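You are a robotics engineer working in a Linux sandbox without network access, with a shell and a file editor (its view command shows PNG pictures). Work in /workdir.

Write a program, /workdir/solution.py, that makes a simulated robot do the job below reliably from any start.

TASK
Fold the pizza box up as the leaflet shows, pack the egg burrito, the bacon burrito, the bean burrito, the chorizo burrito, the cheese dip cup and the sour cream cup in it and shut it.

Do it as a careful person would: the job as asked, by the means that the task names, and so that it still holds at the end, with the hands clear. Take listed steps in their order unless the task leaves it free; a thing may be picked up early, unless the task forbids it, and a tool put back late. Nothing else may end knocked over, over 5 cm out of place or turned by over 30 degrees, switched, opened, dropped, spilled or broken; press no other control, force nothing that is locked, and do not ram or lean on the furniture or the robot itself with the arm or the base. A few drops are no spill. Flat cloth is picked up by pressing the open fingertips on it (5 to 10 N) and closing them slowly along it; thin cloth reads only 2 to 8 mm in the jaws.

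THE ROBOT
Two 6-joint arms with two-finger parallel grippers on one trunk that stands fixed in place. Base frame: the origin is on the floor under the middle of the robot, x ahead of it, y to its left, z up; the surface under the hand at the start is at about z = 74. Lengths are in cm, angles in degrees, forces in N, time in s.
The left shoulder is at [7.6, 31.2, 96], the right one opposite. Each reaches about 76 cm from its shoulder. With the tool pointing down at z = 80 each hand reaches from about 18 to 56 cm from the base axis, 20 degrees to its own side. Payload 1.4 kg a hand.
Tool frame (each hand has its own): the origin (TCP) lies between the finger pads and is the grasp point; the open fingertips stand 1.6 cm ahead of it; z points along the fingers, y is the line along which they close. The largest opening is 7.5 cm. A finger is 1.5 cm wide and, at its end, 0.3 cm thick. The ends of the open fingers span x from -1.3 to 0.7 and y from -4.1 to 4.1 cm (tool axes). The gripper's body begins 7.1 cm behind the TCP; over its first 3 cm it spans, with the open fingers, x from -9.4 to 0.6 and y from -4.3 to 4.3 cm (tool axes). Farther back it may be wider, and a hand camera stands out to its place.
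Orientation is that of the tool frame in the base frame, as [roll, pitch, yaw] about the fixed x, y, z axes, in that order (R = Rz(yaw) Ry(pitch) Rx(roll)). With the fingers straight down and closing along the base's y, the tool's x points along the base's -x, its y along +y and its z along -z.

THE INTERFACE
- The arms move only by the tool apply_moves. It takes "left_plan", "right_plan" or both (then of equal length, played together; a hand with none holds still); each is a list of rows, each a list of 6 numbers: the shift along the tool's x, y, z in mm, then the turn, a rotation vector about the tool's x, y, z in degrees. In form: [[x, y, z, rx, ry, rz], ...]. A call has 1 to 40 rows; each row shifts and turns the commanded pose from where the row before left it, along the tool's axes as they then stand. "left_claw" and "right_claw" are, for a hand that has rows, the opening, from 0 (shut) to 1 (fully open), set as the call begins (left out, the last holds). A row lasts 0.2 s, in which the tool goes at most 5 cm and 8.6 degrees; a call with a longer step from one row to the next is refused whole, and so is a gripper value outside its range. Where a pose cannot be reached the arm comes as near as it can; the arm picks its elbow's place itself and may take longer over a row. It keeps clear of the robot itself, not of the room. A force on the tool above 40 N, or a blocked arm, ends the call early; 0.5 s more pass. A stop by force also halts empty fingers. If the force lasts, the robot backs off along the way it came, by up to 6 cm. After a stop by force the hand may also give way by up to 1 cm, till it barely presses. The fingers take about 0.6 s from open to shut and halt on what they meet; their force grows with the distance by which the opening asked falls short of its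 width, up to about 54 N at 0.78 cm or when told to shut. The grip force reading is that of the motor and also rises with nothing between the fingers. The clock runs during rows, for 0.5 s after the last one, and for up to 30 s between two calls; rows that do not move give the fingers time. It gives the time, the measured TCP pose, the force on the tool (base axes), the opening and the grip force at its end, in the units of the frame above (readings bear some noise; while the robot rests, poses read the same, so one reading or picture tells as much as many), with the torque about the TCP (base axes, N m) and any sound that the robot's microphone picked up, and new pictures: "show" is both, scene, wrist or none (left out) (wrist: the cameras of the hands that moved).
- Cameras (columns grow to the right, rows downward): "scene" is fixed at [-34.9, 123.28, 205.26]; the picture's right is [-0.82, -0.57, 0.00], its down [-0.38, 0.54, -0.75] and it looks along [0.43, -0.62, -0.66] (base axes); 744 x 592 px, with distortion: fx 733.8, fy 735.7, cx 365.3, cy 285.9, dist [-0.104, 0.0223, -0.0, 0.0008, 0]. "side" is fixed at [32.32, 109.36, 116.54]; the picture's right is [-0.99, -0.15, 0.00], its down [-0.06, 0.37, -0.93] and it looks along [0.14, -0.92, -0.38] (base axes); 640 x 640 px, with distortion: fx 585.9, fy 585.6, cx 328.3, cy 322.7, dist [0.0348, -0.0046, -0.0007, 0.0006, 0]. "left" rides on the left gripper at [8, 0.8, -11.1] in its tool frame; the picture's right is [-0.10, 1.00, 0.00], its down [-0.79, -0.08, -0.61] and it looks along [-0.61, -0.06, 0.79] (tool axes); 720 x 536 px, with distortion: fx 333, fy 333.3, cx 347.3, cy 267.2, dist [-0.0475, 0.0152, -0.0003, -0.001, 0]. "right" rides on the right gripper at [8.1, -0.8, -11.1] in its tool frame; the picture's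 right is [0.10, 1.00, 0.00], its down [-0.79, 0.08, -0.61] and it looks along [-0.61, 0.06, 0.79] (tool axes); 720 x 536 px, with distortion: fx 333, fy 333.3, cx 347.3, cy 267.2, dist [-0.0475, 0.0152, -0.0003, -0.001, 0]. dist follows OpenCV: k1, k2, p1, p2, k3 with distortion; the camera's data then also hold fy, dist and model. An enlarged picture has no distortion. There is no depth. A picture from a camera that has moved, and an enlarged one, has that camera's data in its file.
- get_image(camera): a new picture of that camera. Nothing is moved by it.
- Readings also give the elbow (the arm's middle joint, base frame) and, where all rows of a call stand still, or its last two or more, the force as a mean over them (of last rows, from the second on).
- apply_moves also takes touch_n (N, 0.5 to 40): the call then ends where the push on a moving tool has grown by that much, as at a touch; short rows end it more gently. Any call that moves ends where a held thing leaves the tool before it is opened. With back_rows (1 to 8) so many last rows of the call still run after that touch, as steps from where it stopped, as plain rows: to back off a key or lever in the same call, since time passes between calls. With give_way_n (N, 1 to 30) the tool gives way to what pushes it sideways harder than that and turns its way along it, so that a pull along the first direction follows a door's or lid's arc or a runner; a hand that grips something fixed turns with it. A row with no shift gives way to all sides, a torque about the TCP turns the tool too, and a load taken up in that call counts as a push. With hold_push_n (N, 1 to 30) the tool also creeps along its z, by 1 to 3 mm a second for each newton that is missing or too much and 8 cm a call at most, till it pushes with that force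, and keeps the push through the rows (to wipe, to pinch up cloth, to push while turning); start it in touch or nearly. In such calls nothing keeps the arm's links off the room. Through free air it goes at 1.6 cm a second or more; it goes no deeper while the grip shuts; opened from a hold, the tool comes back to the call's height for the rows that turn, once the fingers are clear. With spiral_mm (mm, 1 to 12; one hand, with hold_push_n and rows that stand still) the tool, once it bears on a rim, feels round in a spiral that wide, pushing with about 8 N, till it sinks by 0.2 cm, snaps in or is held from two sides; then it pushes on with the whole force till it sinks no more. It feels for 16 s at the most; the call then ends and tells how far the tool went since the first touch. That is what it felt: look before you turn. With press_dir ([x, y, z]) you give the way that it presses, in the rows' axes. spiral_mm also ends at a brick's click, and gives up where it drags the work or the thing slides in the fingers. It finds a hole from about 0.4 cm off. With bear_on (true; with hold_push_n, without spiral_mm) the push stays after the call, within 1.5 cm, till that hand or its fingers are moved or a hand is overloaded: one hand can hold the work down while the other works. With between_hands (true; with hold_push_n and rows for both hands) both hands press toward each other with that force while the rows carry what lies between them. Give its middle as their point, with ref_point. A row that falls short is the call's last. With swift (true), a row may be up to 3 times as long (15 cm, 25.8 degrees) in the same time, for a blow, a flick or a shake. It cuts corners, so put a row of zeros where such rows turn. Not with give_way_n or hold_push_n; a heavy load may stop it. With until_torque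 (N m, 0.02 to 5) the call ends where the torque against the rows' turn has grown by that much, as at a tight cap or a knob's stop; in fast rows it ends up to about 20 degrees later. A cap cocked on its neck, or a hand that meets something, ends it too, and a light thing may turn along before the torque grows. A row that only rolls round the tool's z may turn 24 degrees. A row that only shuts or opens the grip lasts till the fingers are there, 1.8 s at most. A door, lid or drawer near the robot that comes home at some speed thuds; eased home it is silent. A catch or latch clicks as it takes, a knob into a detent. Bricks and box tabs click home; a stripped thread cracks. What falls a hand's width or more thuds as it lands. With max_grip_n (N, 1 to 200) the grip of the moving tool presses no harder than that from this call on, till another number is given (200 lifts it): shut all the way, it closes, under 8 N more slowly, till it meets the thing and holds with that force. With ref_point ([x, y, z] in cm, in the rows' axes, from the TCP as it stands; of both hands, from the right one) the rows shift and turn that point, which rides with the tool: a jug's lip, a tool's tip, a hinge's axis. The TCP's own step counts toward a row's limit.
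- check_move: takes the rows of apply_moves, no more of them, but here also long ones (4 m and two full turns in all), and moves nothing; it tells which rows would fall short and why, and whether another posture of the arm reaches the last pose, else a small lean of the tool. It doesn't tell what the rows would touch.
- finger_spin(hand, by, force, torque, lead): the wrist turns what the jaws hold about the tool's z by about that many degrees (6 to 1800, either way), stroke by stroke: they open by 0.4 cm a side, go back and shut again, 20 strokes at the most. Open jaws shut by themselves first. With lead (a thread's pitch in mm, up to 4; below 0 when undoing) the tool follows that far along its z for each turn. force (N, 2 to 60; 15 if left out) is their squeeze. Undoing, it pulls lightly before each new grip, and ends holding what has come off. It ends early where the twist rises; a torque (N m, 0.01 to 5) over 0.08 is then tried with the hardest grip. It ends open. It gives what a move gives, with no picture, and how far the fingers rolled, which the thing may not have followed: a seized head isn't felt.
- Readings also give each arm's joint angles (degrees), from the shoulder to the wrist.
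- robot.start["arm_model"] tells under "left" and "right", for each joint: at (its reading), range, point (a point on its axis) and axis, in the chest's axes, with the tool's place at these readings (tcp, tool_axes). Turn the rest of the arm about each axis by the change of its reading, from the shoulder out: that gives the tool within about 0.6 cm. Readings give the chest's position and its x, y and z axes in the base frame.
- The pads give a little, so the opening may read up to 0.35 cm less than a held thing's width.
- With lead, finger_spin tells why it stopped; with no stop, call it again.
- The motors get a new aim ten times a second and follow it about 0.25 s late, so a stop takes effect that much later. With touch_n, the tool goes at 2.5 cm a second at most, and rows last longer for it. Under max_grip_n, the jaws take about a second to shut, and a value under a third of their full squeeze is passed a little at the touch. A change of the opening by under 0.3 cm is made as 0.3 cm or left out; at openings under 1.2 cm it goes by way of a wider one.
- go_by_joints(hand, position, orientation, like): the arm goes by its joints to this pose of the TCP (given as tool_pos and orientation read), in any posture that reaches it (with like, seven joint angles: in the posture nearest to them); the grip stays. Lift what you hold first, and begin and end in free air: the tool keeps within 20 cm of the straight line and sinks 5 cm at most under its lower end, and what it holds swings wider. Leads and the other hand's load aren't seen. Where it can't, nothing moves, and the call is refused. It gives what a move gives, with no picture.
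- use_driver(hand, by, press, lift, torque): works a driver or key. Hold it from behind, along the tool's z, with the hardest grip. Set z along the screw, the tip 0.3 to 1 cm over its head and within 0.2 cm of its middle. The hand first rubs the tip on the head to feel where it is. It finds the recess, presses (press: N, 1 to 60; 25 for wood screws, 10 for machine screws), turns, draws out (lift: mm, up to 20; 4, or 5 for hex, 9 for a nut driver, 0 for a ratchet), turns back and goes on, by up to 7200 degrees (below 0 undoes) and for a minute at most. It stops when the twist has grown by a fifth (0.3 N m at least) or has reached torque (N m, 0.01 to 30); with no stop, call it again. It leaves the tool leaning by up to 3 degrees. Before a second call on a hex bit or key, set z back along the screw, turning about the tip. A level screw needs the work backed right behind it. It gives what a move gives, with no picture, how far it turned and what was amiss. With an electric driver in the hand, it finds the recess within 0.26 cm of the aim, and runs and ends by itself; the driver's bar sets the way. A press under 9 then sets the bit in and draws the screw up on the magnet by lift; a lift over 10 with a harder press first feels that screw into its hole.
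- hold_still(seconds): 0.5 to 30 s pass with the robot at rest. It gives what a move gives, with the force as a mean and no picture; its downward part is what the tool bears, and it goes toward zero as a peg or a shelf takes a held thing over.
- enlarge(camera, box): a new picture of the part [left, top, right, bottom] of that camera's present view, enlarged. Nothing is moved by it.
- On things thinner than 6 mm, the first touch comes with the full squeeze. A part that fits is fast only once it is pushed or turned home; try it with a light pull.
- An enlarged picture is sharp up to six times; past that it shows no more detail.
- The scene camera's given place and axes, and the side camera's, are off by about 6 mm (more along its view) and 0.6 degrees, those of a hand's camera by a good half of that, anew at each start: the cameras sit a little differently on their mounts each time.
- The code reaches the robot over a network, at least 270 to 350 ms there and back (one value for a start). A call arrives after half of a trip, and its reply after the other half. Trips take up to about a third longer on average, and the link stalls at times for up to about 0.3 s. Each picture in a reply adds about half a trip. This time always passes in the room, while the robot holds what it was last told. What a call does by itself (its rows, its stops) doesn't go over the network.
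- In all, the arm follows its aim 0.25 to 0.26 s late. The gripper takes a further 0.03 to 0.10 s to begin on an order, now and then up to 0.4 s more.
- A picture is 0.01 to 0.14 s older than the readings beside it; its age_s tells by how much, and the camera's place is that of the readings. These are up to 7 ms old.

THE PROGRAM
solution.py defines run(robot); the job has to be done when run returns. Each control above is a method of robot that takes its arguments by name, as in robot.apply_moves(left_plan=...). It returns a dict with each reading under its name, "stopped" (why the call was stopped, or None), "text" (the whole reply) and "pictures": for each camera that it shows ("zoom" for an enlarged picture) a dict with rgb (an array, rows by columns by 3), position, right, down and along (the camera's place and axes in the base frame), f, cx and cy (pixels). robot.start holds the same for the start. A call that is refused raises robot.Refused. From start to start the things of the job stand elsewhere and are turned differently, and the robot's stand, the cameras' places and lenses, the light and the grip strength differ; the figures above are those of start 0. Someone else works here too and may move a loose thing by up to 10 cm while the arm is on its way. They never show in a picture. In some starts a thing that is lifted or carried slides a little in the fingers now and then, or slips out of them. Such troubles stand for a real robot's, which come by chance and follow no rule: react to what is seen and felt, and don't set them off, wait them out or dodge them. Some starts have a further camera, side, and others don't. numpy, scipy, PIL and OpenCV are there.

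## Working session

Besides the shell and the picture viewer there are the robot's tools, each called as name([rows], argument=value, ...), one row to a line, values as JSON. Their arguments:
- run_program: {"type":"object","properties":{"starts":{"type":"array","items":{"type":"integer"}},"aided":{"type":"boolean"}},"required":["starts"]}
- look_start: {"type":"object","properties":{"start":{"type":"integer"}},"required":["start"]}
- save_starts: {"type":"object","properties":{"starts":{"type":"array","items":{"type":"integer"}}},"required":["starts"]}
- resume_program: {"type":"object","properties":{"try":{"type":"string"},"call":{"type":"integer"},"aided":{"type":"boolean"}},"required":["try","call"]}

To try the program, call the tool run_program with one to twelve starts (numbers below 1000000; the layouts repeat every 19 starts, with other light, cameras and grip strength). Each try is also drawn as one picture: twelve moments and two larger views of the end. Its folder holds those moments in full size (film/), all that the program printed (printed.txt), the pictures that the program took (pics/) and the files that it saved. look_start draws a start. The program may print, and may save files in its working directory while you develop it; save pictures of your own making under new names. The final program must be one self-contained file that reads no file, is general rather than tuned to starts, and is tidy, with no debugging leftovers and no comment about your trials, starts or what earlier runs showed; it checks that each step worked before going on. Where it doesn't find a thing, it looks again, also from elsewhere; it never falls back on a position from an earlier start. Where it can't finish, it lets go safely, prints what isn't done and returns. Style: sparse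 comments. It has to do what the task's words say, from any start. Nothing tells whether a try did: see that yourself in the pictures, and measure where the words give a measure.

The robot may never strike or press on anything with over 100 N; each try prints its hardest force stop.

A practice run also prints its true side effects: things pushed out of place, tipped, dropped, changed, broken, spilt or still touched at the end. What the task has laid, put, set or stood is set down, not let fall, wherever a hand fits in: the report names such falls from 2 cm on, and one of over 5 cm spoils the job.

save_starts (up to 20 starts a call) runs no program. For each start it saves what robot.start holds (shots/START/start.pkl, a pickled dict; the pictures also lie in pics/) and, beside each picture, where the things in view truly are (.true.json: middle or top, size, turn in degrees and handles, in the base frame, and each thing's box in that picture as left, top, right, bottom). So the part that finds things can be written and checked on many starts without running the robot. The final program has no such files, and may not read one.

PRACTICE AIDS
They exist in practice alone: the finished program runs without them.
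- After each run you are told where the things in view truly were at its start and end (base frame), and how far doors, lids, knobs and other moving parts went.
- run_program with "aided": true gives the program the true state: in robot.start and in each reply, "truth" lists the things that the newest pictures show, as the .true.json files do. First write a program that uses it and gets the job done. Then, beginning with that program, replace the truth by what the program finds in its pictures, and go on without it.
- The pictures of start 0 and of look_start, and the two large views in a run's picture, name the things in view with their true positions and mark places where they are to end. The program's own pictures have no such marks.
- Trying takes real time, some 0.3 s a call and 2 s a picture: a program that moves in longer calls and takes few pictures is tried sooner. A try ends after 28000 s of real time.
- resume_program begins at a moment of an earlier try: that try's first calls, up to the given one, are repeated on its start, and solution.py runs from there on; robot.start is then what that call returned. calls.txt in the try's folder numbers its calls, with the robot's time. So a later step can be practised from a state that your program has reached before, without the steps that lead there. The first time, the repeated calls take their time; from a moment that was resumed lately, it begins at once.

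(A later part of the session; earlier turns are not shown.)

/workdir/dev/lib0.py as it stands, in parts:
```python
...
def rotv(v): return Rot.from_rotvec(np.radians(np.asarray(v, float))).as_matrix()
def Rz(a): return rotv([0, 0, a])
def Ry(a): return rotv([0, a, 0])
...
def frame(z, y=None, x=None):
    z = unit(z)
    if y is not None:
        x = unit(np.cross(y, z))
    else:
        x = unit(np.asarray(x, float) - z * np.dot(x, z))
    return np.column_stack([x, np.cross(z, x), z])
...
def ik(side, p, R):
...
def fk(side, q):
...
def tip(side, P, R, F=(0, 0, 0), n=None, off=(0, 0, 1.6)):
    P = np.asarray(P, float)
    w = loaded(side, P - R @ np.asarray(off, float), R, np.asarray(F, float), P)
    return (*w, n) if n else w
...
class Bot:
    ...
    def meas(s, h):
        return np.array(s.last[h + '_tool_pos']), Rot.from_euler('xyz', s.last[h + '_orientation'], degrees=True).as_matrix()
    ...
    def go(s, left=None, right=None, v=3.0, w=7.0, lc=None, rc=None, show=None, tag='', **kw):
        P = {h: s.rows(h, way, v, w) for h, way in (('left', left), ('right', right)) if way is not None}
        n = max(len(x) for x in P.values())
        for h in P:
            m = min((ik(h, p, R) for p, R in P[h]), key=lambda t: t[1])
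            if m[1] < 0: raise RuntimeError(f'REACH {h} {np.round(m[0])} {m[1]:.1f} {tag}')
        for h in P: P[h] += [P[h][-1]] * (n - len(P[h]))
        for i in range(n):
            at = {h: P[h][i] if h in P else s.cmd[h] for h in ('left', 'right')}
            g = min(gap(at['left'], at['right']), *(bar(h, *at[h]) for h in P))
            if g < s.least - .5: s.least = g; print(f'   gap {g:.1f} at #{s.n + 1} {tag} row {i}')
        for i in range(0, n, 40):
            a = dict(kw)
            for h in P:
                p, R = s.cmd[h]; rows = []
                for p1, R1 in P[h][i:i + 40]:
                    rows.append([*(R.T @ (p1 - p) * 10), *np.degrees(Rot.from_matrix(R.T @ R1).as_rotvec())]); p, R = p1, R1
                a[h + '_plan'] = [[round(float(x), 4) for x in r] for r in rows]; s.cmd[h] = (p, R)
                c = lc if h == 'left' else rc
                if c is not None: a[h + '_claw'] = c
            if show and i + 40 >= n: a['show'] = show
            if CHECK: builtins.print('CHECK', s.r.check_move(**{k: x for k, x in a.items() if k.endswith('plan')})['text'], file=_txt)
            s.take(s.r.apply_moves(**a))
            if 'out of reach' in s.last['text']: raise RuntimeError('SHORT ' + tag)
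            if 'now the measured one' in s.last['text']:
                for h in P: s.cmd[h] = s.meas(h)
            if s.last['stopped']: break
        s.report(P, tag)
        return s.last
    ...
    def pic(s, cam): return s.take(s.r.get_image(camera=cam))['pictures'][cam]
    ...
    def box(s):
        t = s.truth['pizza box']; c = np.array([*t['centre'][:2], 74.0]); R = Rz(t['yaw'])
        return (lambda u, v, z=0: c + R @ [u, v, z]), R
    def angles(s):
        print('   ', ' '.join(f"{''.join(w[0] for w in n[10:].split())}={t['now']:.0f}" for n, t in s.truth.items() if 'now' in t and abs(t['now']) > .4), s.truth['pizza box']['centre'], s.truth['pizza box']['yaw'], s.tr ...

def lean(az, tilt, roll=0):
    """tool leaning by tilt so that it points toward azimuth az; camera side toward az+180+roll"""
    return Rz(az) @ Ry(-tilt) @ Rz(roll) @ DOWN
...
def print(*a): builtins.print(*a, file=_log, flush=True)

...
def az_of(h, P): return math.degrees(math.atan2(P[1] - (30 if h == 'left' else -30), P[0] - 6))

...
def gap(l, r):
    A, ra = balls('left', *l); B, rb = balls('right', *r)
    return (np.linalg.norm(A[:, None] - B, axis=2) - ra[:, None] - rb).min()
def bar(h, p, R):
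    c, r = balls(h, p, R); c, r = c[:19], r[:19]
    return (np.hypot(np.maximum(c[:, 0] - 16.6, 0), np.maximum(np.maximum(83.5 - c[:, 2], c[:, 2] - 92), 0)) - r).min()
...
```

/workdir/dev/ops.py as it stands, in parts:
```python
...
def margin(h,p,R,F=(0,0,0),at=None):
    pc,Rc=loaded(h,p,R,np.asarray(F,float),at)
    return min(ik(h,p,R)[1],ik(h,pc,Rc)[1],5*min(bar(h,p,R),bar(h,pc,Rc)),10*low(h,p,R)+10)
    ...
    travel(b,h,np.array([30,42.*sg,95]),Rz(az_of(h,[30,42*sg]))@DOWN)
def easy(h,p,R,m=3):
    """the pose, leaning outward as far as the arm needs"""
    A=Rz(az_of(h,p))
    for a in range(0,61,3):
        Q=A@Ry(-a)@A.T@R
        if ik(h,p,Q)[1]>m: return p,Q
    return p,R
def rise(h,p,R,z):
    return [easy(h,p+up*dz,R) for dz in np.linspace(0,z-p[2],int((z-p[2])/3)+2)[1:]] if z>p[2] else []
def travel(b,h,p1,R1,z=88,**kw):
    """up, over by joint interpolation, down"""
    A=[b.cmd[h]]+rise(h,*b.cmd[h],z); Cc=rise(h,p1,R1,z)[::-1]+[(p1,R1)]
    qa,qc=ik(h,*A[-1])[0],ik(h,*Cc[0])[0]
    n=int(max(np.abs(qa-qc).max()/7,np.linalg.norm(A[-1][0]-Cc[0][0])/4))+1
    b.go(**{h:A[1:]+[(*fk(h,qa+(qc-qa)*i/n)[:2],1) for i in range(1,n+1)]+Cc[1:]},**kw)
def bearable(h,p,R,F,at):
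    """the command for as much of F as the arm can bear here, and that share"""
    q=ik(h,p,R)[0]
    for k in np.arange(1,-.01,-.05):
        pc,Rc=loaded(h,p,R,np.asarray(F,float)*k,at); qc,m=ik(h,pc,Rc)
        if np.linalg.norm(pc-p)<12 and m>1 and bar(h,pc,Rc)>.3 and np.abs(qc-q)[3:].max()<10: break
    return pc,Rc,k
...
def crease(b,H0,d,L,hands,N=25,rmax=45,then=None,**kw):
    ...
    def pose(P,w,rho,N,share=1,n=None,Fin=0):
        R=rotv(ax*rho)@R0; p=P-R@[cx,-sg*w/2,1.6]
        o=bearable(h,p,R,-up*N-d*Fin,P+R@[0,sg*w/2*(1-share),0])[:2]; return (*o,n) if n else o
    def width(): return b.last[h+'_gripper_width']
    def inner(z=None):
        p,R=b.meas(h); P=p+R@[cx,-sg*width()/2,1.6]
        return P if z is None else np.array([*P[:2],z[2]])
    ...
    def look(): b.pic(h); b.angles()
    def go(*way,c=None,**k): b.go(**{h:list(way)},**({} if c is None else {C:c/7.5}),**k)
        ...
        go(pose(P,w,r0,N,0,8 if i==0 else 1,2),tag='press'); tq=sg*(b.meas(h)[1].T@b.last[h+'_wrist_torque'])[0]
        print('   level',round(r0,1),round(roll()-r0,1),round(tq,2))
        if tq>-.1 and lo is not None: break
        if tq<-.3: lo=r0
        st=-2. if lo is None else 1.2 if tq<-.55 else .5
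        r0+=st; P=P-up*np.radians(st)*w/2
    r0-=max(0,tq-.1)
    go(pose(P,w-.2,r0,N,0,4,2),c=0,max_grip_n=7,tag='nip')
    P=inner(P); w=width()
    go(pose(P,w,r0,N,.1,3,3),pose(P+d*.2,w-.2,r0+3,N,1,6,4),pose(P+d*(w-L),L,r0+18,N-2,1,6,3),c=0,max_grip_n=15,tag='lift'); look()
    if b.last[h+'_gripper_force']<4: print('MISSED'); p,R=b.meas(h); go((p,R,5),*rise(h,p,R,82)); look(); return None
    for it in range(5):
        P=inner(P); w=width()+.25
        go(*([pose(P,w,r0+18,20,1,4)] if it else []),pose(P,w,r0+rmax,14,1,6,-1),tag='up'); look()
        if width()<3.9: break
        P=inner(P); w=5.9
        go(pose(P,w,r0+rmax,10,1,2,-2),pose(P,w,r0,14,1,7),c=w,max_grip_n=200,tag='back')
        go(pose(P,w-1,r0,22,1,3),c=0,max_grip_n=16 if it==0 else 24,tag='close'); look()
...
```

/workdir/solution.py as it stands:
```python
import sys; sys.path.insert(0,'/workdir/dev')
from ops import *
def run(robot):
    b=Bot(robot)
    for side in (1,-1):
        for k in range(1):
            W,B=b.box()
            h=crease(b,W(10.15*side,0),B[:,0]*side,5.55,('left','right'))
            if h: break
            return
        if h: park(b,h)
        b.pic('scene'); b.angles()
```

```bash
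cd /workdir; for s in 10 12; do grep -v -E 'TXT|slide' runs/037_start$s/log.txt | sed 's/ err=[^]]*]//' | head -78 | cut -c1-150; done
```

```text
plan (24.9, 'left', -3.5, 1, -15, 7, 1.0)
#1  l p=[50.3  8.3 78.4] F=[ 0.9  0.  -2.9] w=6.49 g=0.1
#2 touch l p=[50.3  8.4 76.2] F=[ 0.6  0.1 -4.4] w=6.49 g=0.2
     [38.8, -0.8, 74.2] 25.0 0
#8 press l p=[48.   7.4 75.4] F=[ -1.7  -0.5 -22.5] w=6.46 g=0.2
   level -6 0.3 0.05
#9 press l p=[48.3  7.6 75.5] F=[ -0.8  -0.1 -23.4] w=6.46 g=0.1
   level -8.0 1.9 -0.88
#10 press l p=[48.1  7.6 75.4] F=[ -1.4  -0.6 -22.5] w=6.46 g=0.1
   level -6.8 0.7 -0.57
#11 press l p=[48.   7.4 75.3] F=[ -2.   -0.6 -22.5] w=6.46 g=0.1
   level -5.6 -0.0 0.4
#12 nip l p=[48.   7.5 75.3] F=[ -1.9  -0.5 -22.7] w=6.32 g=9.3
#13 lift l p=[47.3  7.4 75.9] F=[ -4.5  -1.3 -19.3] w=6.26 g=11.0
    rs=18 [38.4, -1.0, 74.1] 24.0 0
#15 up l p=[45.3  7.2 75.8] F=[-3.   1.4 -5.1] w=2.82 g=0.1
    rs=4 [37.8, -0.3, 74.2] 25.0 0
#17 pinch l p=[43.6  7.5 74.8] F=[-2.1 -0.9 -7.1] w=0.0 g=0.0
    rs=4 [37.2, -0.2, 74.1] 25.0 0
#19 over l p=[43.2  7.5 74.9] F=[-1.8  0.  -0.9] w=0.0 g=0.2
    rs=4 [36.8, -0.2, 74.1] 25.0 0
#21 ease l p=[44.8  8.1 76.6] F=[-0.5 -0.  -1.5] w=0.0 g=0.1
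#22 off l p=[44.5  8.2 83. ] F=[0.3 0.5 3.7] w=5.47 g=0.0
    rs=4 [36.7, -0.2, 74.1] 25.0 0
#24  l p=[30.6 42.1 94.9] F=[ 0.3 -0.6  2.1] w=5.47 g=0.1
    rs=4 [36.7, -0.2, 74.1] 25.0 0
plan (22.5, 'left', -7, -1, -10, 4, 1.0)
   gap 2.4 at #26  row 21
#26  l p=[ 27.2 -12.6  78. ] F=[-0.4 -0.5 -2.1] w=6.49 g=0.1
   gap 1.8 at #27 touch row 7
#27 touch l p=[ 27.1 -12.5  76.4] F=[-0.2 -0.6 -5.7] w=6.46 g=0.1
    rs=4 [37.1, 0.1, 74.2] 26.0 0
#31 press l p=[ 29.3 -11.   75.7] F=[  1.4   0.9 -23.1] w=6.46 g=0.0
   level -6 1.8 -0.77
#32 press l p=[ 29.5 -11.   75.7] F=[  1.2   0.7 -22.8] w=6.46 g=0.0
   level -4.8 1.5 -0.62
#33 press l p=[ 29.6 -11.   75.7] F=[  1.2   0.8 -22.8] w=6.46 g=0.0
   level -3.6 1.1 -0.6
#34 press l p=[ 29.6 -11.   75.6] F=[  1.2   1.  -22.7] w=6.46 g=0.1
   level -2.4 1.1 -0.5
#35 press l p=[ 29.6 -11.   75.6] F=[  1.7   1.2 -22.7] w=6.46 g=0.1
   level -1.9 0.6 -0.52
#36 press l p=[ 29.6 -11.   75.6] F=[  2.    1.4 -22.7] w=6.46 g=0.1
   level -1.4 0.2 -0.36
#37 press l p=[ 29.7 -11.   75.6] F=[  2.3   1.6 -22.7] w=6.46 g=0.1
   level -0.9 -0.2 -0.23
#38 press l p=[ 29.7 -11.   75.6] F=[  2.7   1.8 -22.7] w=6.46 g=0.0
   level -0.4 -0.6 -0.05
#39 nip l p=[ 29.7 -11.   75.6] F=[  2.8   1.8 -22.7] w=6.32 g=9.4
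#40 lift l p=[ 30.2 -10.9  76.5] F=[  4.9   2.6 -21.5] w=6.26 g=11.6
    rs=4 ls=18 [37.1, 0.1, 74.1] 26.0 0
#42 up l p=[ 32.2 -10.2  76.9] F=[ -2.    0.3 -10.2] w=2.28 g=0.0
    rs=4 ls=4 [36.9, -0.1, 74.1] 25.0 0
#44 pinch l p=[32.  -9.2 74.9] F=[0.6 0.6 1.3] w=0.0 g=41.9
    rs=4 ls=4 [36.7, -0.2, 74.1] 25.0 0
#46 over l p=[ 32.7 -10.   77. ] F=[-2.7  2.4 -7. ] w=0.0 g=42.3
    rs=4 ls=4 [35.9, 0.2, 74.1] 23.0 0
#48 ease l p=[30.5 -9.4 76.1] F=[ 0.8 -0.1  0.6] w=0.0 g=42.5
#49 off l p=[30.7 -9.3 83.1] F=[-0.7 -0.1  2.8] w=5.51 g=0.1
    rs=4 ls=4 [34.8, -0.8, 74.2] 21.0 0
#51  l p=[30.5 42.1 94.8] F=[-0.4  0.6  1.7] w=5.51 g=0.1
    rs=4 ls=4 [34.8, -0.8, 74.2] 21.0 0
plan (24.6, 'left', -7, 1, -15, 9, 1.0)
#1  l p=[52.2 17.2 78.2] F=[ 0.5 -0.2 -2.1] w=6.5 g=0.0
#2 touch l p=[52.2 17.3 76.3] F=[ 0.2 -0.5 -4.8] w=6.5 g=0.1
     [42.4, 4.9, 74.1] 25.0 0
#6 press l p=[50.4 16.7 75.4] F=[ -0.8  -0.8 -22. ] w=6.47 g=0.0
   level -6 0.4 -0.63
#7 press l p=[50.4 16.8 75.3] F=[ -1.1  -1.  -21.8] w=6.47 g=0.2
   level -4.8 0.4 -0.71
#8 press l p=[50.3 16.7 75.3] F=[ -1.9  -1.  -22. ] w=6.47 g=0.2
   level -3.6 0.2 0.2
#9 nip l p=[50.2 16.7 75.3] F=[ -1.9  -1.  -22. ] w=6.27 g=4.8
#10 lift l p=[49.6 16.4 76.1] F=[ -2.9  -1.  -18.2] w=6.01 g=9.5
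    rs=18 [42.4, 4.9, 74.1] 25.0 0
#12 up l p=[47.7 15.6 76.6] F=[-1.3  1.2 -7.3] w=3.3 g=0.1
    rs=6 [42.2, 5.1, 74.1] 25.0 0
#14 pinch l p=[46.3 15.6 75.3] F=[-1.5 -1.4 -8.6] w=0.0 g=32.6
    rs=6 [41.9, 5.4, 74.1] 26.0 0
#16 over l p=[46.  15.7 75.5] F=[-0.1 -0.2 -3.2] w=0.0 g=32.4
    rs=6 [41.7, 5.3, 74.1] 26.0 0
#18 ease l p=[47.4 15.9 76.5] F=[-0.1  0.1 -1.1] w=0.0 g=32.6
#19 off l p=[47.1 16.2 83.2] F=[0.5 0.4 3.2] w=5.49 g=0.1
    rs=6 [41.7, 5.3, 74.1] 26.0 0
#21  l p=[30.6 41.9 94.8] F=[-0.5  1.1  2.7] w=5.49 g=0.0
    rs=6 [41.7, 5.3, 74.1] 26.0 0
plan (25.8, 'left', 0, -1, -5, 7, 1.0)
   gap 1.5 at #23  row 11
```

```bash
cd /workdir; tail -4 runs/037_start12/log.txt | cut -c1-900; tail -22 runs/037_start12/text.txt | cut -c1-400 | grep -v right_
```

```text
    rs=6 [41.7, 5.3, 74.1] 26.0 0
plan (25.8, 'left', 0, -1, -5, 7, 1.0)
   gap 1.5 at #23  row 11
   TXT ['left hand out of reach, approached as far as the arm can: row 14 (row 14: the arm would meet the other arm; short by 0.8 cm and 0.0 degrees)']
# 22 None taken
# 23 None t: 51.0
left_tool_pos: [29.46, -1.23, 86.67]
left_orientation: [168.4, 5.6, 115.3]
left_contact_force: [1.4, -1.9, 1.3]
left_wrist_torque: [0.05, 0.06, 0.03]
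left_gripper_width: 6.5
left_gripper_force: 0.2
left_joint angles: [58.4, 32.8, 0.0, 88.3, 52.0, 100.9, -6.3]
left_elbow: [14.49, 16.08, 118.2]
left hand out of reach, approached as far as the arm can: row 14 (row 14: the arm would meet the other arm; short by 0.8 cm and 0.0 degrees)
left joints allow a turn about the tool's z of: [110.0, 0.0]
chest position: [-0.01, -0.01, 96.0]
chest axes: [[1.0, 0.0, 0.0], [0.0, 1.0, 0.0], [0.0, 0.0, 1.0]]
```

```bash
cd /workdir; python - <<'EOF'
s=open('/workdir/dev/ops.py').read()
a=s.index("    go(pose(P,w,r0,N,.1,3,3)"); e=s.index("    P=inner(P)\n    go(pose(P,0,r0+rmax,12")
s=s[:a]+'''    go(pose(P,w,r0,N,.1,3,3),pose(P+d*.2,w-.2,r0+3,N,1,5,4),pose(P+d*(w-L),L,r0+27,N-1,1,8,3),c=0,max_grip_n=15,tag='lift'); look()
    rho=27
    for it in range(5):
        P=inner(P); w=max(width()+.5,5.9)
        go(pose(P,w,r0+rho,14,1,2,-1),pose(P,w,r0,18,1,rho//7+1),c=w,max_grip_n=200,tag='back')
        go(pose(P,5.4,r0,23,1,3),c=0,max_grip_n=16 if it==0 else 24,tag='close'); look()
        if width()<1.5: break
        if width()>5.6: P=inner(P); go(pose(P+d*.4,5.3,r0,23,1,3,1),c=5.0,max_grip_n=200,tag='seat')
        P=inner(P); w=width()+.25; rho=rmax
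        go(pose(P,w,r0+18,21,1,5),pose(P,w,r0+rmax,14,1,7,-1),c=0,max_grip_n=18 if it==0 else 24,tag='up'); look()
        if b.last[h+'_gripper_force']<4: print('MISSED'); p,R=b.meas(h); go((p,R,5),*rise(h,p,R,82)); look(); return None
        if width()<3.9: break
'''+s[e:]
s=s.replace('''    A=Rz(az_of(h,p))
    for a in range(0,61,3):
        Q=A@Ry(-a)@A.T@R
        if ik(h,p,Q)[1]>m: return p,Q
    return p,R''','''    A=Rz(az_of(h,p))
    for a in range(0,61,3):
        Q=A@Ry(-a)@A.T@R; o=p+[min(shift,max(0,3-bar(h,p,Q))),0,0]
        if ik(h,o,Q)[1]>m: return o,Q
    return p,R''').replace("def easy(h,p,R,m=3):","def easy(h,p,R,m=3,shift=9):")
s=s.replace("return [easy(h,p+up*dz,R) for dz","return [easy(h,p+up*dz,R,shift=dz*.4) for dz")
s=s.replace("[(*fk(h,qa+(qc-qa)*i/n)[:2],1) for i in range(1,n+1)]+Cc[1:]","[(*easy(h,*fk(h,qa+(qc-qa)*i/n)[:2],m=0),1) for i in range(1,n)]+Cc")
open('/workdir/dev/ops.py','w').write(s)
EOF
for s in 10 12; do python dev/dry.py $s 2>&1 | tail -1; grep -E 'plan|gap' /tmp/dry/log.txt; done
```

```text
dry ok
plan (24.9, 'left', -3.5, 1, -15, 7, 1.0)
plan (25.1, 'left', -3.5, -1, -10, 7, 1.0)
dry ok
plan (24.6, 'left', -7, 1, -15, 9, 1.0)
plan (25.8, 'left', 0, -1, -5, 7, 1.0)
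   gap 1.2 at #28  row 11
   gap 0.7 at #28  row 12
   gap -0.5 at #50 off row 4
```

```bash
cd /workdir; sed -i "s/print(f'   gap {g:.1f} at #{s.n + 1} {tag} row {i}')/print(f'   gap {g:.1f} arms {gap(at[\"left\"], at[\"right\"]):.1f} at #{s.n + 1} {tag} row {i}', [np.round(at[h][0]) for h in P])/" dev/lib0.py; python dev/dry.py 12 | tail -1;  grep -E 'plan|gap' /tmp/dry/log.txt; python - <<'EOF'
import pickle
S=pickle.load(open('/workdir/shots/12/start.pkl','rb')); print(S['right_tool_pos'],S['right_orientation'],S['right_elbow'])
EOF
```

```text
dry ok
plan (24.6, 'left', -7, 1, -15, 9, 1.0)
plan (25.8, 'left', 0, -1, -5, 7, 1.0)
   gap 1.2 arms 1.2 at #28  row 11 [array([33.,  2., 89.])]
   gap 0.7 arms 0.7 at #28  row 12 [array([31.,  1., 88.])]
   gap -0.5 arms -0.5 at #50 off row 4 [array([32., -0., 84.])]
[35.35, -17.48, 95.25] [179.2, 0.3, -179.8] [15.91, -26.41, 120.99]
```

```bash
cd /workdir; sed -i "s/    b=Bot(robot)/    b=Bot(robot); park(b,'right'); park(b,'left')/" solution.py; python dev/dry.py 12 | tail -1;  grep -E 'plan|gap' /tmp/dry/log.txt
```

```text
dry ok
plan (24.6, 'left', -7, 1, -15, 9, 1.0)
plan (25.8, 'left', 0, -1, -5, 7, 1.0)
```

run_program(starts=[10,12], aided=true)

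```text
start 10: the program ran to its end; ended at 158 s after 80 calls; force stops 0; side effects: none; picture: runs/038_start10/film.png
truly, at the start (base frame, cm): pizza box middle [39.1, -0.7, 74.1], turned 25.0 degrees; egg burrito middle [30.6, -44.4, 75.8], turned -110.0 degrees; pizza box inside top [39.0, -0.6, 74.3], turned 25.0 degrees; bacon burrito middle [26.3, -29.7, 75.8], turned 110.0 degrees; bean burrito middle [58.6, -35.5, 75.8], turned 59.0 degrees; chorizo burrito middle [43.3, -40.5, 75.8], turned 118.0 degrees; cheese dip cup middle [61.8, 28.2, 75.7], turned -179.0 degrees; sour cream cup middle [72.3, 32.2, 75.7], turned -144.0 degrees; pizza box right lid wing middle [38.5, 28.5, 74.1], turned to 0.0 degrees (shut 90.0, open 0.0); pizza box lid flap middle [22.6, 34.4, 74.1], turned to 0.0 degrees (shut 90.0, open 0.0); pizza box lid middle [27.9, 23.1, 74.1], turned to 0.0 degrees (shut 90.0, open 0.0); pizza box right back ear middle [45.2, 16.7, 74.1], turned to 0.0 degrees (shut 90.0, open 0.0); pizza box left lid wing middle [17.0, 18.4, 74.1], turned to 0.0 degrees (shut 90.0, open 0.0); pizza box back wall middle [33.4, 11.4, 74.1], turned to -0.0 degrees (shut 90.0, open 0.0); peg tin middle [38.0, -94.0, 76.2], turned -90.0 degrees; pizza box left front ear middle [33.1, -18.2, 74.1], turned to -0.0 degrees (shut 90.0, open 0.0)
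truly, at the end (base frame, cm): pizza box middle [38.3, -1.6, 74.1], turned 19.0 degrees; egg burrito middle [30.6, -44.4, 75.8], turned -110.0 degrees; pizza box inside top [38.2, -1.4, 74.3], turned 19.0 degrees; bacon burrito middle [26.3, -29.7, 75.8], turned 110.0 degrees; bean burrito middle [58.6, -35.5, 75.8], turned 59.0 degrees; chorizo burrito middle [43.3, -40.5, 75.8], turned 118.0 degrees; cheese dip cup middle [61.8, 28.2, 75.7], turned -179.0 degrees; sour cream cup middle [72.3, 32.2, 75.7], turned -144.0 degrees; pizza box lid flap middle [25.5, 35.0, 74.2], turned to 0.0 degrees (shut 90.0, open 0.0); pizza box right lid wing middle [40.7, 27.5, 74.2], turned to 0.7 degrees (shut 90.0, open 0.0); pizza box lid middle [29.6, 23.3, 74.2], turned to -0.0 degrees (shut 90.0, open 0.0); pizza box left front ear middle [32.3, -17.7, 76.8], turned to -0.1 degrees (shut 90.0, open 0.0); pizza box left lid wing middle [18.2, 19.7, 74.2], turned to 0.2 degrees (shut 90.0, open 0.0); pizza box inner wall middle [44.7, -20.1, 74.2], turned to -0.0 degrees (shut 90.0, open 0.0); pizza box wall top middle [43.7, -17.2, 74.2], turned to -0.1 degrees (shut 90.0, open 0.0); pizza box right back ear middle [44.2, 14.5, 76.8], turned to -0.0 degrees (shut 90.0, open 0.0)
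truly, parts that move: pizza box right lid wing turns from 90 (shut) to 0 (open) degrees: 0 at the start, 0 to 0.7 on the way, 0.7 at the end; pizza box lid flap turns from 90 (shut) to 0 (open) degrees: 0 at the start, 0 to 0 on the way, 0 at the end; pizza box lid turns from 90 (shut) to 0 (open) degrees: 0 at the start, 0 to 0 on the way, -0 at the end; pizza box right back ear turns from 90 (shut) to 0 (open) degrees: 0 at the start, 0 to 0.1 on the way, -0 at the end; pizza box left lid wing turns from 90 (shut) to 0 (open) degrees: 0 at the start, 0 to 0.2 on the way, 0.2 at the end; pizza box back wall turns from 90 (shut) to 0 (open) degrees: -0 at the start, -0 to 0.3 on the way, 0 at the end; pizza box left front ear turns from 90 (shut) to 0 (open) degrees: -0 at the start, -0.1 to 0.2 on the way, -0.1 at the end; pizza box inner wall turns from 90 (shut) to 0 (open) degrees: -0 at the start, -0 to -0 on the way, -0 at the end

start 12: the program ran to its end; ended at 50 s after 23 calls; force stops 0; side effects: none; picture: runs/038_start12/film.png
truly, at the start (base frame, cm): pizza box middle [42.4, 4.9, 74.1], turned 25.0 degrees; egg burrito middle [23.3, -27.3, 75.8], turned 67.0 degrees; pizza box inside top [42.3, 5.0, 74.3], turned 25.0 degrees; bacon burrito middle [33.0, -33.0, 75.8], turned -87.0 degrees; bean burrito middle [45.8, -33.4, 75.8], turned -81.0 degrees; chorizo burrito middle [54.0, -26.2, 75.8], turned 93.0 degrees; cheese dip cup middle [59.8, 47.0, 75.7], turned -111.0 degrees; sour cream cup middle [42.2, 47.1, 75.7], turned 170.0 degrees; pizza box left front ear middle [36.3, -12.6, 74.1], turned to -0.0 degrees (shut 90.0, open 0.0); pizza box wall top middle [49.4, -10.1, 74.1], turned to -0.0 degrees (shut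 90.0, open 0.0); pizza box inner wall middle [50.7, -12.8, 74.1], turned to -0.0 degrees (shut 90.0, open 0.0); pizza box front wall middle [48.1, -7.3, 74.1], turned to -0.0 degrees (shut 90.0, open 0.0); pizza box lid flap middle [25.8, 39.9, 74.1], turned to 0.0 degrees (shut 90.0, open 0.0); pizza box left side middle [30.7, -0.6, 74.1], turned to 0.0 degrees (shut 90.0, open 0.0); pizza box lid middle [31.1, 28.7, 74.1], turned to 0.0 degrees (shut 90.0, open 0.0); pizza box right lid wing middle [41.7, 34.1, 74.1], turned to 0.0 degrees (shut 90.0, open 0.0)
truly, at the end (base frame, cm): pizza box middle [41.0, 5.0, 74.1], turned 26.0 degrees; egg burrito middle [23.3, -27.3, 75.8], turned 67.0 degrees; pizza box inside top [40.9, 5.1, 74.3], turned 26.0 degrees; bacon burrito middle [33.0, -33.0, 75.8], turned -87.0 degrees; bean burrito middle [45.8, -33.4, 75.8], turned -81.0 degrees; chorizo burrito middle [54.0, -26.2, 75.8], turned 93.0 degrees; cheese dip cup middle [59.8, 47.0, 75.7], turned -111.0 degrees; sour cream cup middle [42.2, 47.1, 75.7], turned 170.0 degrees; pizza box right back ear middle [46.8, 22.5, 74.4], turned to 0.5 degrees (shut 90.0, open 0.0); pizza box right side middle [52.6, 10.6, 74.3], turned to 3.7 degrees (shut 90.0, open 0.0); pizza box back wall middle [35.2, 17.0, 74.2], turned to 0.0 degrees (shut 90.0, open 0.0); pizza box right lid wing middle [40.1, 34.2, 74.2], turned to 0.1 degrees (shut 90.0, open 0.0); pizza box lid middle [29.5, 28.7, 74.2], turned to -0.0 degrees (shut 90.0, open 0.0); pizza box right front ear middle [58.4, -1.3, 74.3], turned to 0.1 degrees (shut 90.0, open 0.0); pizza box left back ear middle [23.6, 11.3, 74.2], turned to 0.0 degrees (shut 90.0, open 0.0); pizza box front wall middle [46.9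, -7.1, 74.2], turned to 0.0 degrees (shut 90.0, open 0.0)
truly, parts that move: pizza box left front ear turns from 90 (shut) to 0 (open) degrees: -0 at the start, -0 to -0 on the way, -0 at the end; pizza box wall top turns from 90 (shut) to 0 (open) degrees: -0 at the start, -0 to -0 on the way, -0 at the end; pizza box inner wall turns from 90 (shut) to 0 (open) degrees: -0 at the start, -0 to -0 on the way, -0 at the end; pizza box front wall turns from 90 (shut) to 0 (open) degrees: -0 at the start, -0 to 0.1 on the way, 0 at the end; pizza box lid flap turns from 90 (shut) to 0 (open) degrees: 0 at the start, 0 to 0 on the way, 0 at the end; pizza box left side turns from 90 (shut) to 0 (open) degrees: 0 at the start, 0 to 0 on the way, 0 at the end; pizza box lid turns from 90 (shut) to 0 (open) degrees: 0 at the start, -0.1 to 0 on the way, -0 at the end; pizza box right lid wing turns from 90 (shut) to 0 (open) degrees: 0 at the start, 0 to 0.1 on the way, 0.1 at the end
```

```bash
cd /workdir; for s in 10 12; do grep -v -E 'TXT|slide|press|level|touch' runs/038_start$s/log.txt | sed 's/ err=[^]]*]//' | head -78 | cut -c1-150; done
```

```text
#1  r p=[ 29.9 -42.   94.8] F=[ 0.5 -0.6  2.3] w=7.51 g=0.0
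#2  l p=[30.  41.9 94.9] F=[0.1 1.1 1.2] w=7.51 g=0.0
plan (24.9, 'left', -3.5, 1, -15, 7, 1.0)
#3  l p=[50.5  8.4 78.4] F=[ 0.9 -0.5 -2.4] w=6.49 g=0.1
     [39.0, -0.8, 74.2] 25.0 0
#14 nip l p=[48.6  7.8 75.3] F=[ -2.5  -1.  -22.9] w=5.81 g=6.2
#15 lift l p=[47.5  7.4 75.8] F=[ -3.9  -0.2 -14.3] w=3.94 g=0.0
    rs=6 [38.7, -0.8, 74.1] 25.0 0
#17 back l p=[49.7  8.3 75.6] F=[  2.    1.  -16.9] w=5.92 g=0.9
#18 close l p=[49.5  8.2 75.5] F=[  1.8   0.5 -21.2] w=5.17 g=14.9
    rs=4 [38.9, -0.6, 74.1] 25.0 0
#20 up l p=[48.   7.3 76.6] F=[-2.6  0.9 -8.6] w=4.86 g=13.9
    rs=46 [38.9, -0.6, 74.1] 25.0 0
#22 back l p=[49.8  8.2 75.6] F=[  2.    1.  -17.6] w=5.92 g=0.6
#23 close l p=[49.6  8.1 75.5] F=[  2.1   0.8 -22.1] w=5.03 g=20.0
    rs=17 [39.1, -0.5, 74.1] 24.0 0
#25 up l p=[48.1  7.1 76.6] F=[-2.   0.9 -8.6] w=4.32 g=18.4
    rs=64 [39.1, -0.5, 74.1] 24.0 0
#27 back l p=[49.6  8.2 75.6] F=[  3.2   1.1 -17.6] w=5.85 g=0.0
#28 close l p=[49.6  8.1 75.6] F=[  2.9   0.7 -21.9] w=4.73 g=21.2
    rs=26 [39.0, -0.3, 74.1] 24.0 0
#30 up l p=[47.8  7.1 77. ] F=[  1.6   1.1 -11.4] w=3.06 g=18.5
    rs=82 [39.1, -0.3, 74.1] 24.0 0
#32 pinch l p=[47.2  6.7 75.6] F=[0. 0. 0.] w=0.24 g=31.3
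    rs=130 [40.3, -0.2, 74.3] 25.0 1
#34 over l p=[46.5  6.7 75.2] F=[ 0.   0.1 -1.4] w=0.24 g=30.8
    rs=131 [39.8, -0.1, 74.1] 25.0 0
#36 ease l p=[48.   7.2 76.5] F=[ 0.5 -0.4 -0.9] w=0.24 g=30.7
#37 off l p=[47.6  7.4 82.6] F=[0.6 0.1 4.5] w=5.47 g=0.0
    rs=74 [39.7, -0.2, 74.2] 23.0 0
#39  l p=[30.9 42.  94.8] F=[0.8 1.9 5.5] w=5.47 g=0.1
    rs=74 [39.7, -0.2, 74.2] 23.0 0
plan (25.4, 'left', 0, -1, -5, 6, 1.0)
   gap 2.5 arms 18.6 at #41  row 19 [array([27., -6., 77.])]
#41  l p=[26.6 -5.9 78.3] F=[ 0.1 -0.6 -4.3] w=6.49 g=0.1
    rs=74 [39.7, -0.2, 74.2] 23.0 0
#54 nip l p=[28.4 -5.  75.7] F=[  2.5   1.4 -23.9] w=5.75 g=8.7
#55 lift l p=[29.3 -4.8 77.1] F=[  4.4   2.2 -24.6] w=5.51 g=10.0
    rs=74 ls=27 [39.6, -0.4, 74.1] 22.0 0
#57 back l p=[27.9 -5.2 75.9] F=[ -1.9  -0.8 -17.6] w=5.98 g=0.4
#58 close l p=[27.9 -5.1 75.8] F=[ -1.1  -0.3 -22.5] w=5.54 g=15.6
    rs=74 ls=8 [39.4, -0.4, 74.1] 22.0 0
#60 up l p=[29.7 -4.9 77.9] F=[ -0.3   1.  -15.1] w=5.03 g=16.2
    rs=74 ls=51 [39.4, -0.4, 74.1] 22.0 0
#62 back l p=[27.4 -5.5 75.9] F=[ -2.2  -1.4 -17.7] w=5.95 g=0.0
#63 close l p=[27.7 -5.4 75.8] F=[ -1.5  -0.8 -22.5] w=4.93 g=20.6
    rs=74 ls=17 [39.3, -0.5, 74.2] 22.0 0
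#65 up l p=[29.7 -5.1 77.9] F=[ -1.1   0.6 -16.2] w=4.69 g=20.7
    rs=74 ls=61 [39.3, -0.5, 74.1] 22.0 0
#67 back l p=[27.5 -5.6 75.8] F=[ -2.6  -1.4 -17.4] w=5.92 g=0.6
#68 close l p=[27.8 -5.5 75.7] F=[ -2.1  -0.7 -22.4] w=4.56 g=20.4
    rs=74 ls=29 [39.0, -0.5, 74.1] 22.0 0
#70 up l p=[29.9 -5.1 78. ] F=[ -2.1  -0.2 -15.9] w=3.71 g=13.0
    rs=74 ls=81 [39.0, -0.5, 74.1] 22.0 0
#72 pinch l p=[29.9 -4.7 77.2] F=[0. 0. 0.] w=0.34 g=9.4
    rs=74 ls=131 [37.7, -1.2, 74.2] 20.0 0
#74 over l p=[30.5 -4.5 76.4] F=[-0.5 -1.8 -5.8] w=0.24 g=31.4
    rs=73 ls=132 [38.1, -1.4, 74.1] 19.0 0
#76 ease l p=[29.1 -5.1 76.4] F=[-0.8 -0.2 -1.6] w=0.24 g=31.1
#77 off l p=[28.9 -5.1 82.8] F=[-1.1  1.1  3.9] w=5.54 g=0.0
    rs=73 ls=74 [38.3, -1.6, 74.1] 19.0 0
#79  l p=[31.1 42.2 94.2] F=[-1.5 -0.8  4.3] w=5.54 g=0.0
    rlw=1 rs=73 ls=74 [38.3, -1.6, 74.1] 19.0 0
#1  r p=[ 30.1 -41.8  94.9] F=[-0.1 -1.5  1.6] w=7.49 g=0.2
#2  l p=[29.8 42.3 95.4] F=[ 0.9 -1.7 -2.2] w=7.49 g=0.1
plan (24.6, 'left', -7, 1, -15, 9, 1.0)
#3  l p=[52.3 17.3 78.5] F=[ 0.4 -0.6 -3. ] w=6.5 g=0.1
     [41.4, 4.6, 74.2] 25.0 0
#14 nip l p=[48.7 16.7 75.3] F=[ -2.7  -1.6 -21.6] w=6.34 g=9.3
#15 lift l p=[47.2 16.3 76.3] F=[ -3.2  -0.1 -13.7] w=4.55 g=0.1
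    rs=4 [41.4, 4.7, 74.1] 25.0 0
#17 back l p=[49.  17.2 75.8] F=[  1.4   0.8 -15.5] w=5.95 g=0.1
#18 close l p=[48.9 17.3 75.7] F=[  1.4   0.5 -19.9] w=2.99 g=2.9
     [41.1, 4.7, 74.2] 26.0 0
#20 up l p=[46.7 16.4 75.5] F=[-1.7  1.1 -6.1] w=0.0 g=0.1
    rbe=0 rs=0 [41.0, 5.0, 74.1] 26.0 0
MISSED
#22  l p=[46.4 16.8 81.3] F=[-1.7 -0.7  2.2] w=0.0 g=0.1
    rbe=0 rs=4 [41.0, 5.0, 74.1] 26.0 0
```

```bash
cd /workdir; python - <<'EOF'
s=open('/workdir/dev/ops.py').read()
s=s.replace("P=inner(P); w=max(width()+.5,5.9)","P=inner(P); w=6.2 if it else 7.2").replace("pose(P,w,r0,18,1,rho//7+1)","pose(P,w,r0-2,20,1,rho//7+1)")
s+='''
def tcp(P,R,off=(0,0,1.6)): return np.asarray(P,float)-R@np.asarray(off,float),R
def other(h): return 'left' if h=='right' else 'right'
def stances(h,P,tilts=(0,12,24,36),rolls=(0,45,-45,90,-90)):
    return [(t,lean(az_of(h,P),t,r)) for t in tilts for r in rolls]
def press(b,h,spots,N,avoid):
    """hold the card down at one of the spots, clear of the other hand's poses"""
    o=[]
    for i,P in enumerate(spots):
        for az in range(0,360,45):
            for t in (0,12,24):
                for r in range(0,360,45):
                    if t==0 and az: continue
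                    R=lean(az,t,r); p,_=tcp(P,R); m=margin(h,p,R)
                    if m<3: continue
                    pc,Rc,k=bearable(h,p,R,-up*N,P)
                    g=min(gap(*((x,a) if h=='left' else (a,x))) for a in avoid for x in ((p,R),(pc,Rc)))
                    o.append((min(m,10)*.3+min(g,6)+k*15-t*.05-i*.3,i,R,m,g,k))
    sc,i,R,m,g,k=max(o,key=lambda t:t[0]); P=spots[i]; print('press',i,round(m),round(g,1),round(k,2))
    travel(b,h,*tcp(P+up*1.5,R),**{h[0]+'c':0},max_grip_n=200)
    b.go(**{h:[(*tcp(P-up*.7,R),4),(*bearable(h,*tcp(P,R),-up*N,P)[:2],6)]},tag='hold')
def release(b,h):
    p,R=b.meas(h); b.go(**{h:[(p,R,4),*rise(h,p,R,84)]},tag='release')
def ear_path(b,h,su,sv):
    W,B=b.box(); pts=[]
    for th in np.radians(np.arange(-35,136,10)):
        e=np.array([-su*np.sin(th),sv*np.cos(th),0]); t=np.array([-su*np.cos(th),-sv*np.sin(th),0])
        pts.append((W(su*11,sv*10.3,3.3)+B@e*4,B@t*(2.5 if th>-.3 else 0)))
    t,R=max(stances(h,pts[9][0]),key=lambda c:min(8,*(margin(h,*tcp(P,c[1]),F,P) for P,F in pts))-c[0]*.1)
    print('ear',t,min(margin(h,*tcp(P,R),F,P) for P,F in pts))
    return pts,R
def ear(b,h,su,sv):
    pts,R=ear_path(b,h,su,sv)
    travel(b,h,*tcp(pts[0][0],R),z=85,**{h[0]+'c':0})
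    b.go(**{h:[tip(h,P,R,F,1) for P,F in pts[1:]]+[tip(h,pts[-1][0],R,pts[-1][1],2)]},tag='ear'); b.pic(h); b.angles()
    P=pts[-4][0]; p,_=tcp(P,R)
    b.go(**{h:[(p,R,3),*rise(h,p,R,85)]},tag='out'); b.pic(h); b.angles()
'''
open('/workdir/dev/ops.py','w').write(s)
EOF
cat > solution.py <<'EOF'
import sys; sys.path.insert(0,'/workdir/dev')
from ops import *
def run(robot):
    FROM.append('038'); b=Bot(robot); b.pic('scene'); W,B=b.box()
    avoid=[]
    for su in (1,-1):
        pts,R=ear_path(b,'right',su,-1); avoid+=[tcp(P,R) for P,F in pts[::6]]
    avoid.append(tcp(W(0,-7,6),frame(-up,y=B[:,1])))
    press(b,'left',[W(0,5,.3),W(0,8,.3)],18,avoid)
    for su in (1,-1): ear(b,'right',su,-1)
    b.pic('side'); b.angles()
    h='right'; W,B=b.box(); v=B[:,1]; ax=B[:,0]
    def arc(phi,r): return W(0,-10.65-r*np.cos(np.radians(phi)),r*np.sin(np.radians(phi)))
    Rs=[rotv(ax*30)@frame(-up,y=v*sg)@Ry(l) for sg in (1,-1) for l in (-20,-10,0,10,20)]
    R=max(Rs,key=lambda R:min(margin(h,*tcp(arc(f,11.6),R),v*7) for f in (0,50)))
    print([round(min(margin(h,*tcp(arc(f,11.6),R),v*7) for f in (0,50))) for R in Rs])
    P=arc(0,13.3)
    travel(b,h,*tcp(P+up*1.2,R),rc=0)
    b.go(right=[(*tcp(P-up*1,R),5),tip(h,P-up*.3,R,-up*3,2)],tag='touch')
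    p,Rm=b.meas(h); P=p+Rm@[0,0,1.6]; E=P+v*1.4
    b.go(right=[tip(h,E,R,v*7-up*3,8)],tag='slide'); b.pic(h); b.angles()
    p,Rm=b.meas(h); E=p+Rm@[0,0,1.6]
    for fs in ((4,8,12,16,20),(26,32,38,44,50)):
        way=[]
        for f in fs:
            a=np.radians(f); inw=v*np.cos(a)-up*np.sin(a); t=v*np.sin(a)+up*np.cos(a)
            way.append(tip(h,E+arc(f,11.6)-arc(0,11.6),R,inw*6.5+t*2.5,2))
        b.go(right=way,tag='lift'); b.pic(h); b.pic('side'); b.angles()
    p,Rm=b.meas(h); b.go(right=[(p-v*5,R,6)],tag='off'); b.pic(h); b.angles()
EOF
python dev/dry.py 10 38.3 -1.6 19 2>&1 | tail -3;  grep -v '^#' /tmp/dry/log.txt | grep -v '='
```

```text
dry ok
   TXT ['']
ear 12 8.986674770874458
ear 0 15.518228902237716
press 1 28 6.0 1.0
   TXT ['']
   gap 2.0 arms 41.4 at #3 hold row 9 [array([29., 12., 71.])]
   TXT ['']
ear 12 8.986674770874458
   TXT ['']
   TXT ['']
   TXT ['']
   TXT ['']
   TXT ['']
ear 0 15.518228902237716
   TXT ['']
   TXT ['']
   TXT ['']
   TXT ['']
   TXT ['']
   TXT ['']
[26, 26, 18, -1, -25, -36, -39, -42, -47, -53]
   TXT ['']
   TXT ['']
   TXT ['']
   TXT ['']
   TXT ['']
   TXT ['']
   TXT ['']
   TXT ['']
   TXT ['']
   TXT ['']
   TXT ['']
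   TXT ['']
```

```bash
cd /workdir; sed -i "s/extra = \[l for l in r\['text'\].split('\\\\n') if not l.startswith/extra = [l for l in r['text'].split('\\\\n') if l and not l.startswith/" dev/lib0.py; grep -n "extra = " dev/lib0.py | cut -c1-100; tail -3 runs/038_start10/calls.txt | cut -c1-150
```

```text
123:        extra = [l for l in r['text'].split('\n') if l and not l.startswith(('left_', 'right_', 
78 152.0 s get_image
79 156.9 s apply_moves
80 157.2 s get_image
```

resume_program(try="038_start10", call=80, aided=true)

```text
start 10: the program ran to its end; ended at 215 s after 26 calls; force stops 0; side effects: order box is still touched; picture: runs/039_start10/film.png
truly, at the start (base frame, cm): pizza box middle [39.1, -0.7, 74.1], turned 25.0 degrees; egg burrito middle [30.6, -44.4, 75.8], turned -110.0 degrees; pizza box inside top [39.0, -0.6, 74.3], turned 25.0 degrees; bacon burrito middle [26.3, -29.7, 75.8], turned 110.0 degrees; bean burrito middle [58.6, -35.5, 75.8], turned 59.0 degrees; chorizo burrito middle [43.3, -40.5, 75.8], turned 118.0 degrees; cheese dip cup middle [61.8, 28.2, 75.7], turned -179.0 degrees; sour cream cup middle [72.3, 32.2, 75.7], turned -144.0 degrees; pizza box right lid wing middle [38.5, 28.5, 74.1], turned to 0.0 degrees (shut 90.0, open 0.0); pizza box lid flap middle [22.6, 34.4, 74.1], turned to 0.0 degrees (shut 90.0, open 0.0); pizza box lid middle [27.9, 23.1, 74.1], turned to 0.0 degrees (shut 90.0, open 0.0); pizza box right back ear middle [45.2, 16.7, 74.1], turned to 0.0 degrees (shut 90.0, open 0.0); pizza box left lid wing middle [17.0, 18.4, 74.1], turned to 0.0 degrees (shut 90.0, open 0.0); pizza box back wall middle [33.4, 11.4, 74.1], turned to -0.0 degrees (shut 90.0, open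 0.0); peg tin middle [38.0, -94.0, 76.2], turned -90.0 degrees; pizza box left front ear middle [33.1, -18.2, 74.1], turned to -0.0 degrees (shut 90.0, open 0.0)
truly, at the end (base frame, cm): pizza box middle [37.4, -1.8, 74.1], turned 15.0 degrees; egg burrito middle [30.6, -44.4, 75.8], turned -110.0 degrees; pizza box inside top [37.3, -1.6, 74.3], turned 15.0 degrees; bacon burrito middle [26.3, -29.7, 75.8], turned 110.0 degrees; bean burrito middle [58.6, -35.5, 75.8], turned 59.0 degrees; chorizo burrito middle [43.3, -40.5, 75.8], turned 118.0 degrees; cheese dip cup middle [61.8, 28.2, 75.7], turned -179.0 degrees; sour cream cup middle [72.3, 32.2, 75.7], turned -144.0 degrees; pizza box back wall middle [34.0, 11.2, 74.1], turned to 0.1 degrees (shut 90.0, open 0.0); pizza box inner wall middle [42.2, -20.5, 75.4], turned to 5.9 degrees (shut 90.0, open 0.0); pizza box wall top middle [41.5, -17.7, 74.3], turned to 16.3 degrees (shut 90.0, open 0.0); pizza box front wall middle [40.8, -14.8, 74.2], turned to 0.4 degrees (shut 90.0, open 0.0); pizza box left back ear middle [23.5, 8.3, 76.8], turned to 0.0 degrees (shut 90.0, open 0.0); pizza box left front ear middle [30.2, -17.3, 76.8], turned to 1.4 degrees (shut 90.0, open 0.0); pizza box right back ear middle [44.8, 13.8, 76.7], turned to -0.0 degrees (shut 90.0, open 0.0); pizza box left side middle [26.8, -4.5, 76.8], turned to 73.8 degrees (shut 90.0, open 0.0)
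truly, parts that move: pizza box right lid wing turns from 90 (shut) to 0 (open) degrees: 0 at the start, 0 to 0.7 on the way, 0.7 at the end; pizza box lid flap turns from 90 (shut) to 0 (open) degrees: 0 at the start, 0 to 0 on the way, 0 at the end; pizza box lid turns from 90 (shut) to 0 (open) degrees: 0 at the start, 0 to 0 on the way, -0 at the end; pizza box right back ear turns from 90 (shut) to 0 (open) degrees: 0 at the start, 0 to 0.1 on the way, -0 at the end; pizza box left lid wing turns from 90 (shut) to 0 (open) degrees: 0 at the start, 0 to 0.2 on the way, 0.2 at the end; pizza box back wall turns from 90 (shut) to 0 (open) degrees: -0 at the start, -0 to 0.3 on the way, 0.1 at the end; pizza box left front ear turns from 90 (shut) to 0 (open) degrees: -0 at the start, -0.1 to 1.4 on the way, 1.4 at the end; pizza box inner wall turns from 90 (shut) to 0 (open) degrees: -0 at the start, -0 to 14.1 on the way, 5.9 at the end
```

```bash
cd /workdir; cat > dev/lg.sh <<'EOF'
#!/bin/bash
d=$(ls -d /workdir/runs/* | tail -1); [ -n "$1" ] && d=$(ls -d /workdir/runs/$1* | tail -1)
echo $d; sed 's/ err=[^]]*]//; s/\[ */[/g; s/  */ /g' $d/log.txt | cut -c1-170
EOF
chmod +x dev/lg.sh; dev/lg.sh
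```

```text
/workdir/runs/039_start10
resumed [array([-1.1, -0.2, 0.8]), array([0.1, -0.2, 0.2])]
ear 12 8.986674770874458
ear 0 15.518228902237716
press 1 28 6.0 1.0
#2 l p=[36. 6.3 77.6] F=[-0.9 -0.3 0.2] w=0.0 g=38.9
 gap 2.0 arms 39.5 at #3 hold row 9 [array([29., 12., 71.])]
#3 hold l p=[35.8 6.8 75. ] F=[-2.6 2.4 -11.2] w=0.0 g=38.7
ear 12 9.354803440908086
#4 r p=[54.7 -9.9 79.5] F=[1.3 -0.3 -1.5] w=0.0 g=38.3
#5 ear r p=[50. -4.7 80.2] F=[-1.1 0.6 -2.3] w=0.0 g=37.9
 rlw=1 wt=1 rs=97 ls=74 rfe=4 [38.1, -1.5, 74.1] 19.0 0
#7 out r p=[46.9 -8. 83.5] F=[-0.3 -0.7 4.1] w=0.0 g=38.1
 rlw=1 wt=1 rs=74 ls=74 rfe=4 [37.3, -1.9, 74.1] 14.0 0
ear 0 22.33480591675996
#9 r p=[27.5 -18. 79.4] F=[0.9 -1.1 -5.6] w=0.0 g=38.4
#10 ear r p=[29.3 -12.3 79.4] F=[0.2 2. -3.7] w=0.0 g=37.9
 rlw=1 lfe=1 wt=1 rs=74 ls=108 rfe=4 [37.4, -1.8, 74.1] 14.0 0
#12 out r p=[31.7 -12.2 84.3] F=[1.4 -0.9 3.1] w=0.0 g=37.9
 rlw=1 lfe=1 wt=1 rs=74 ls=74 rfe=4 [37.4, -1.8, 74.1] 15.0 0
 rlw=1 lfe=1 wt=1 rs=74 ls=74 rfe=4 [37.4, -1.8, 74.1] 15.0 0
[26, 26, 23, 9, -10, -39, -42, -46, -51, -58]
#15 r p=[43.3 -25.6 76.7] F=[1. -0.6 1.3] w=0.0 g=37.4
#16 touch r p=[43.1 -25.4 75.8] F=[1.4 0.5 -5.7] w=0.0 g=37.8
#17 slide r p=[42.5 -24. 76. ] F=[-1.1 7.4 -4.6] w=0.0 g=37.9
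 rlw=1 lfe=1 iw=1 wt=1 rs=74 ls=74 rfe=4 [37.4, -1.8, 74.1] 15.0 0
#19 lift r p=[42.2 -23.1 79.2] F=[-2.8 4.8 3.3] w=0.0 g=38.3
 rlw=1 lfe=1 iw=14 wt=17 rs=74 ls=74 fw=2 rfe=4 [37.4, -1.8, 74.1] 15.0 0
#22 lift r p=[39.2 -18.1 83.8] F=[-0.5 -1.8 3. ] w=0.0 g=38.2
 rlw=1 lfe=1 iw=6 wt=16 rs=74 ls=74 rfe=4 [37.4, -1.8, 74.1] 15.0 0
#25 off r p=[39.9 -22.3 83.3] F=[0.5 -2.8 3.1] w=0.0 g=38.7
 rlw=1 lfe=1 iw=6 wt=16 rs=74 ls=74 rfe=4 [37.4, -1.8, 74.1] 15.0 0
```

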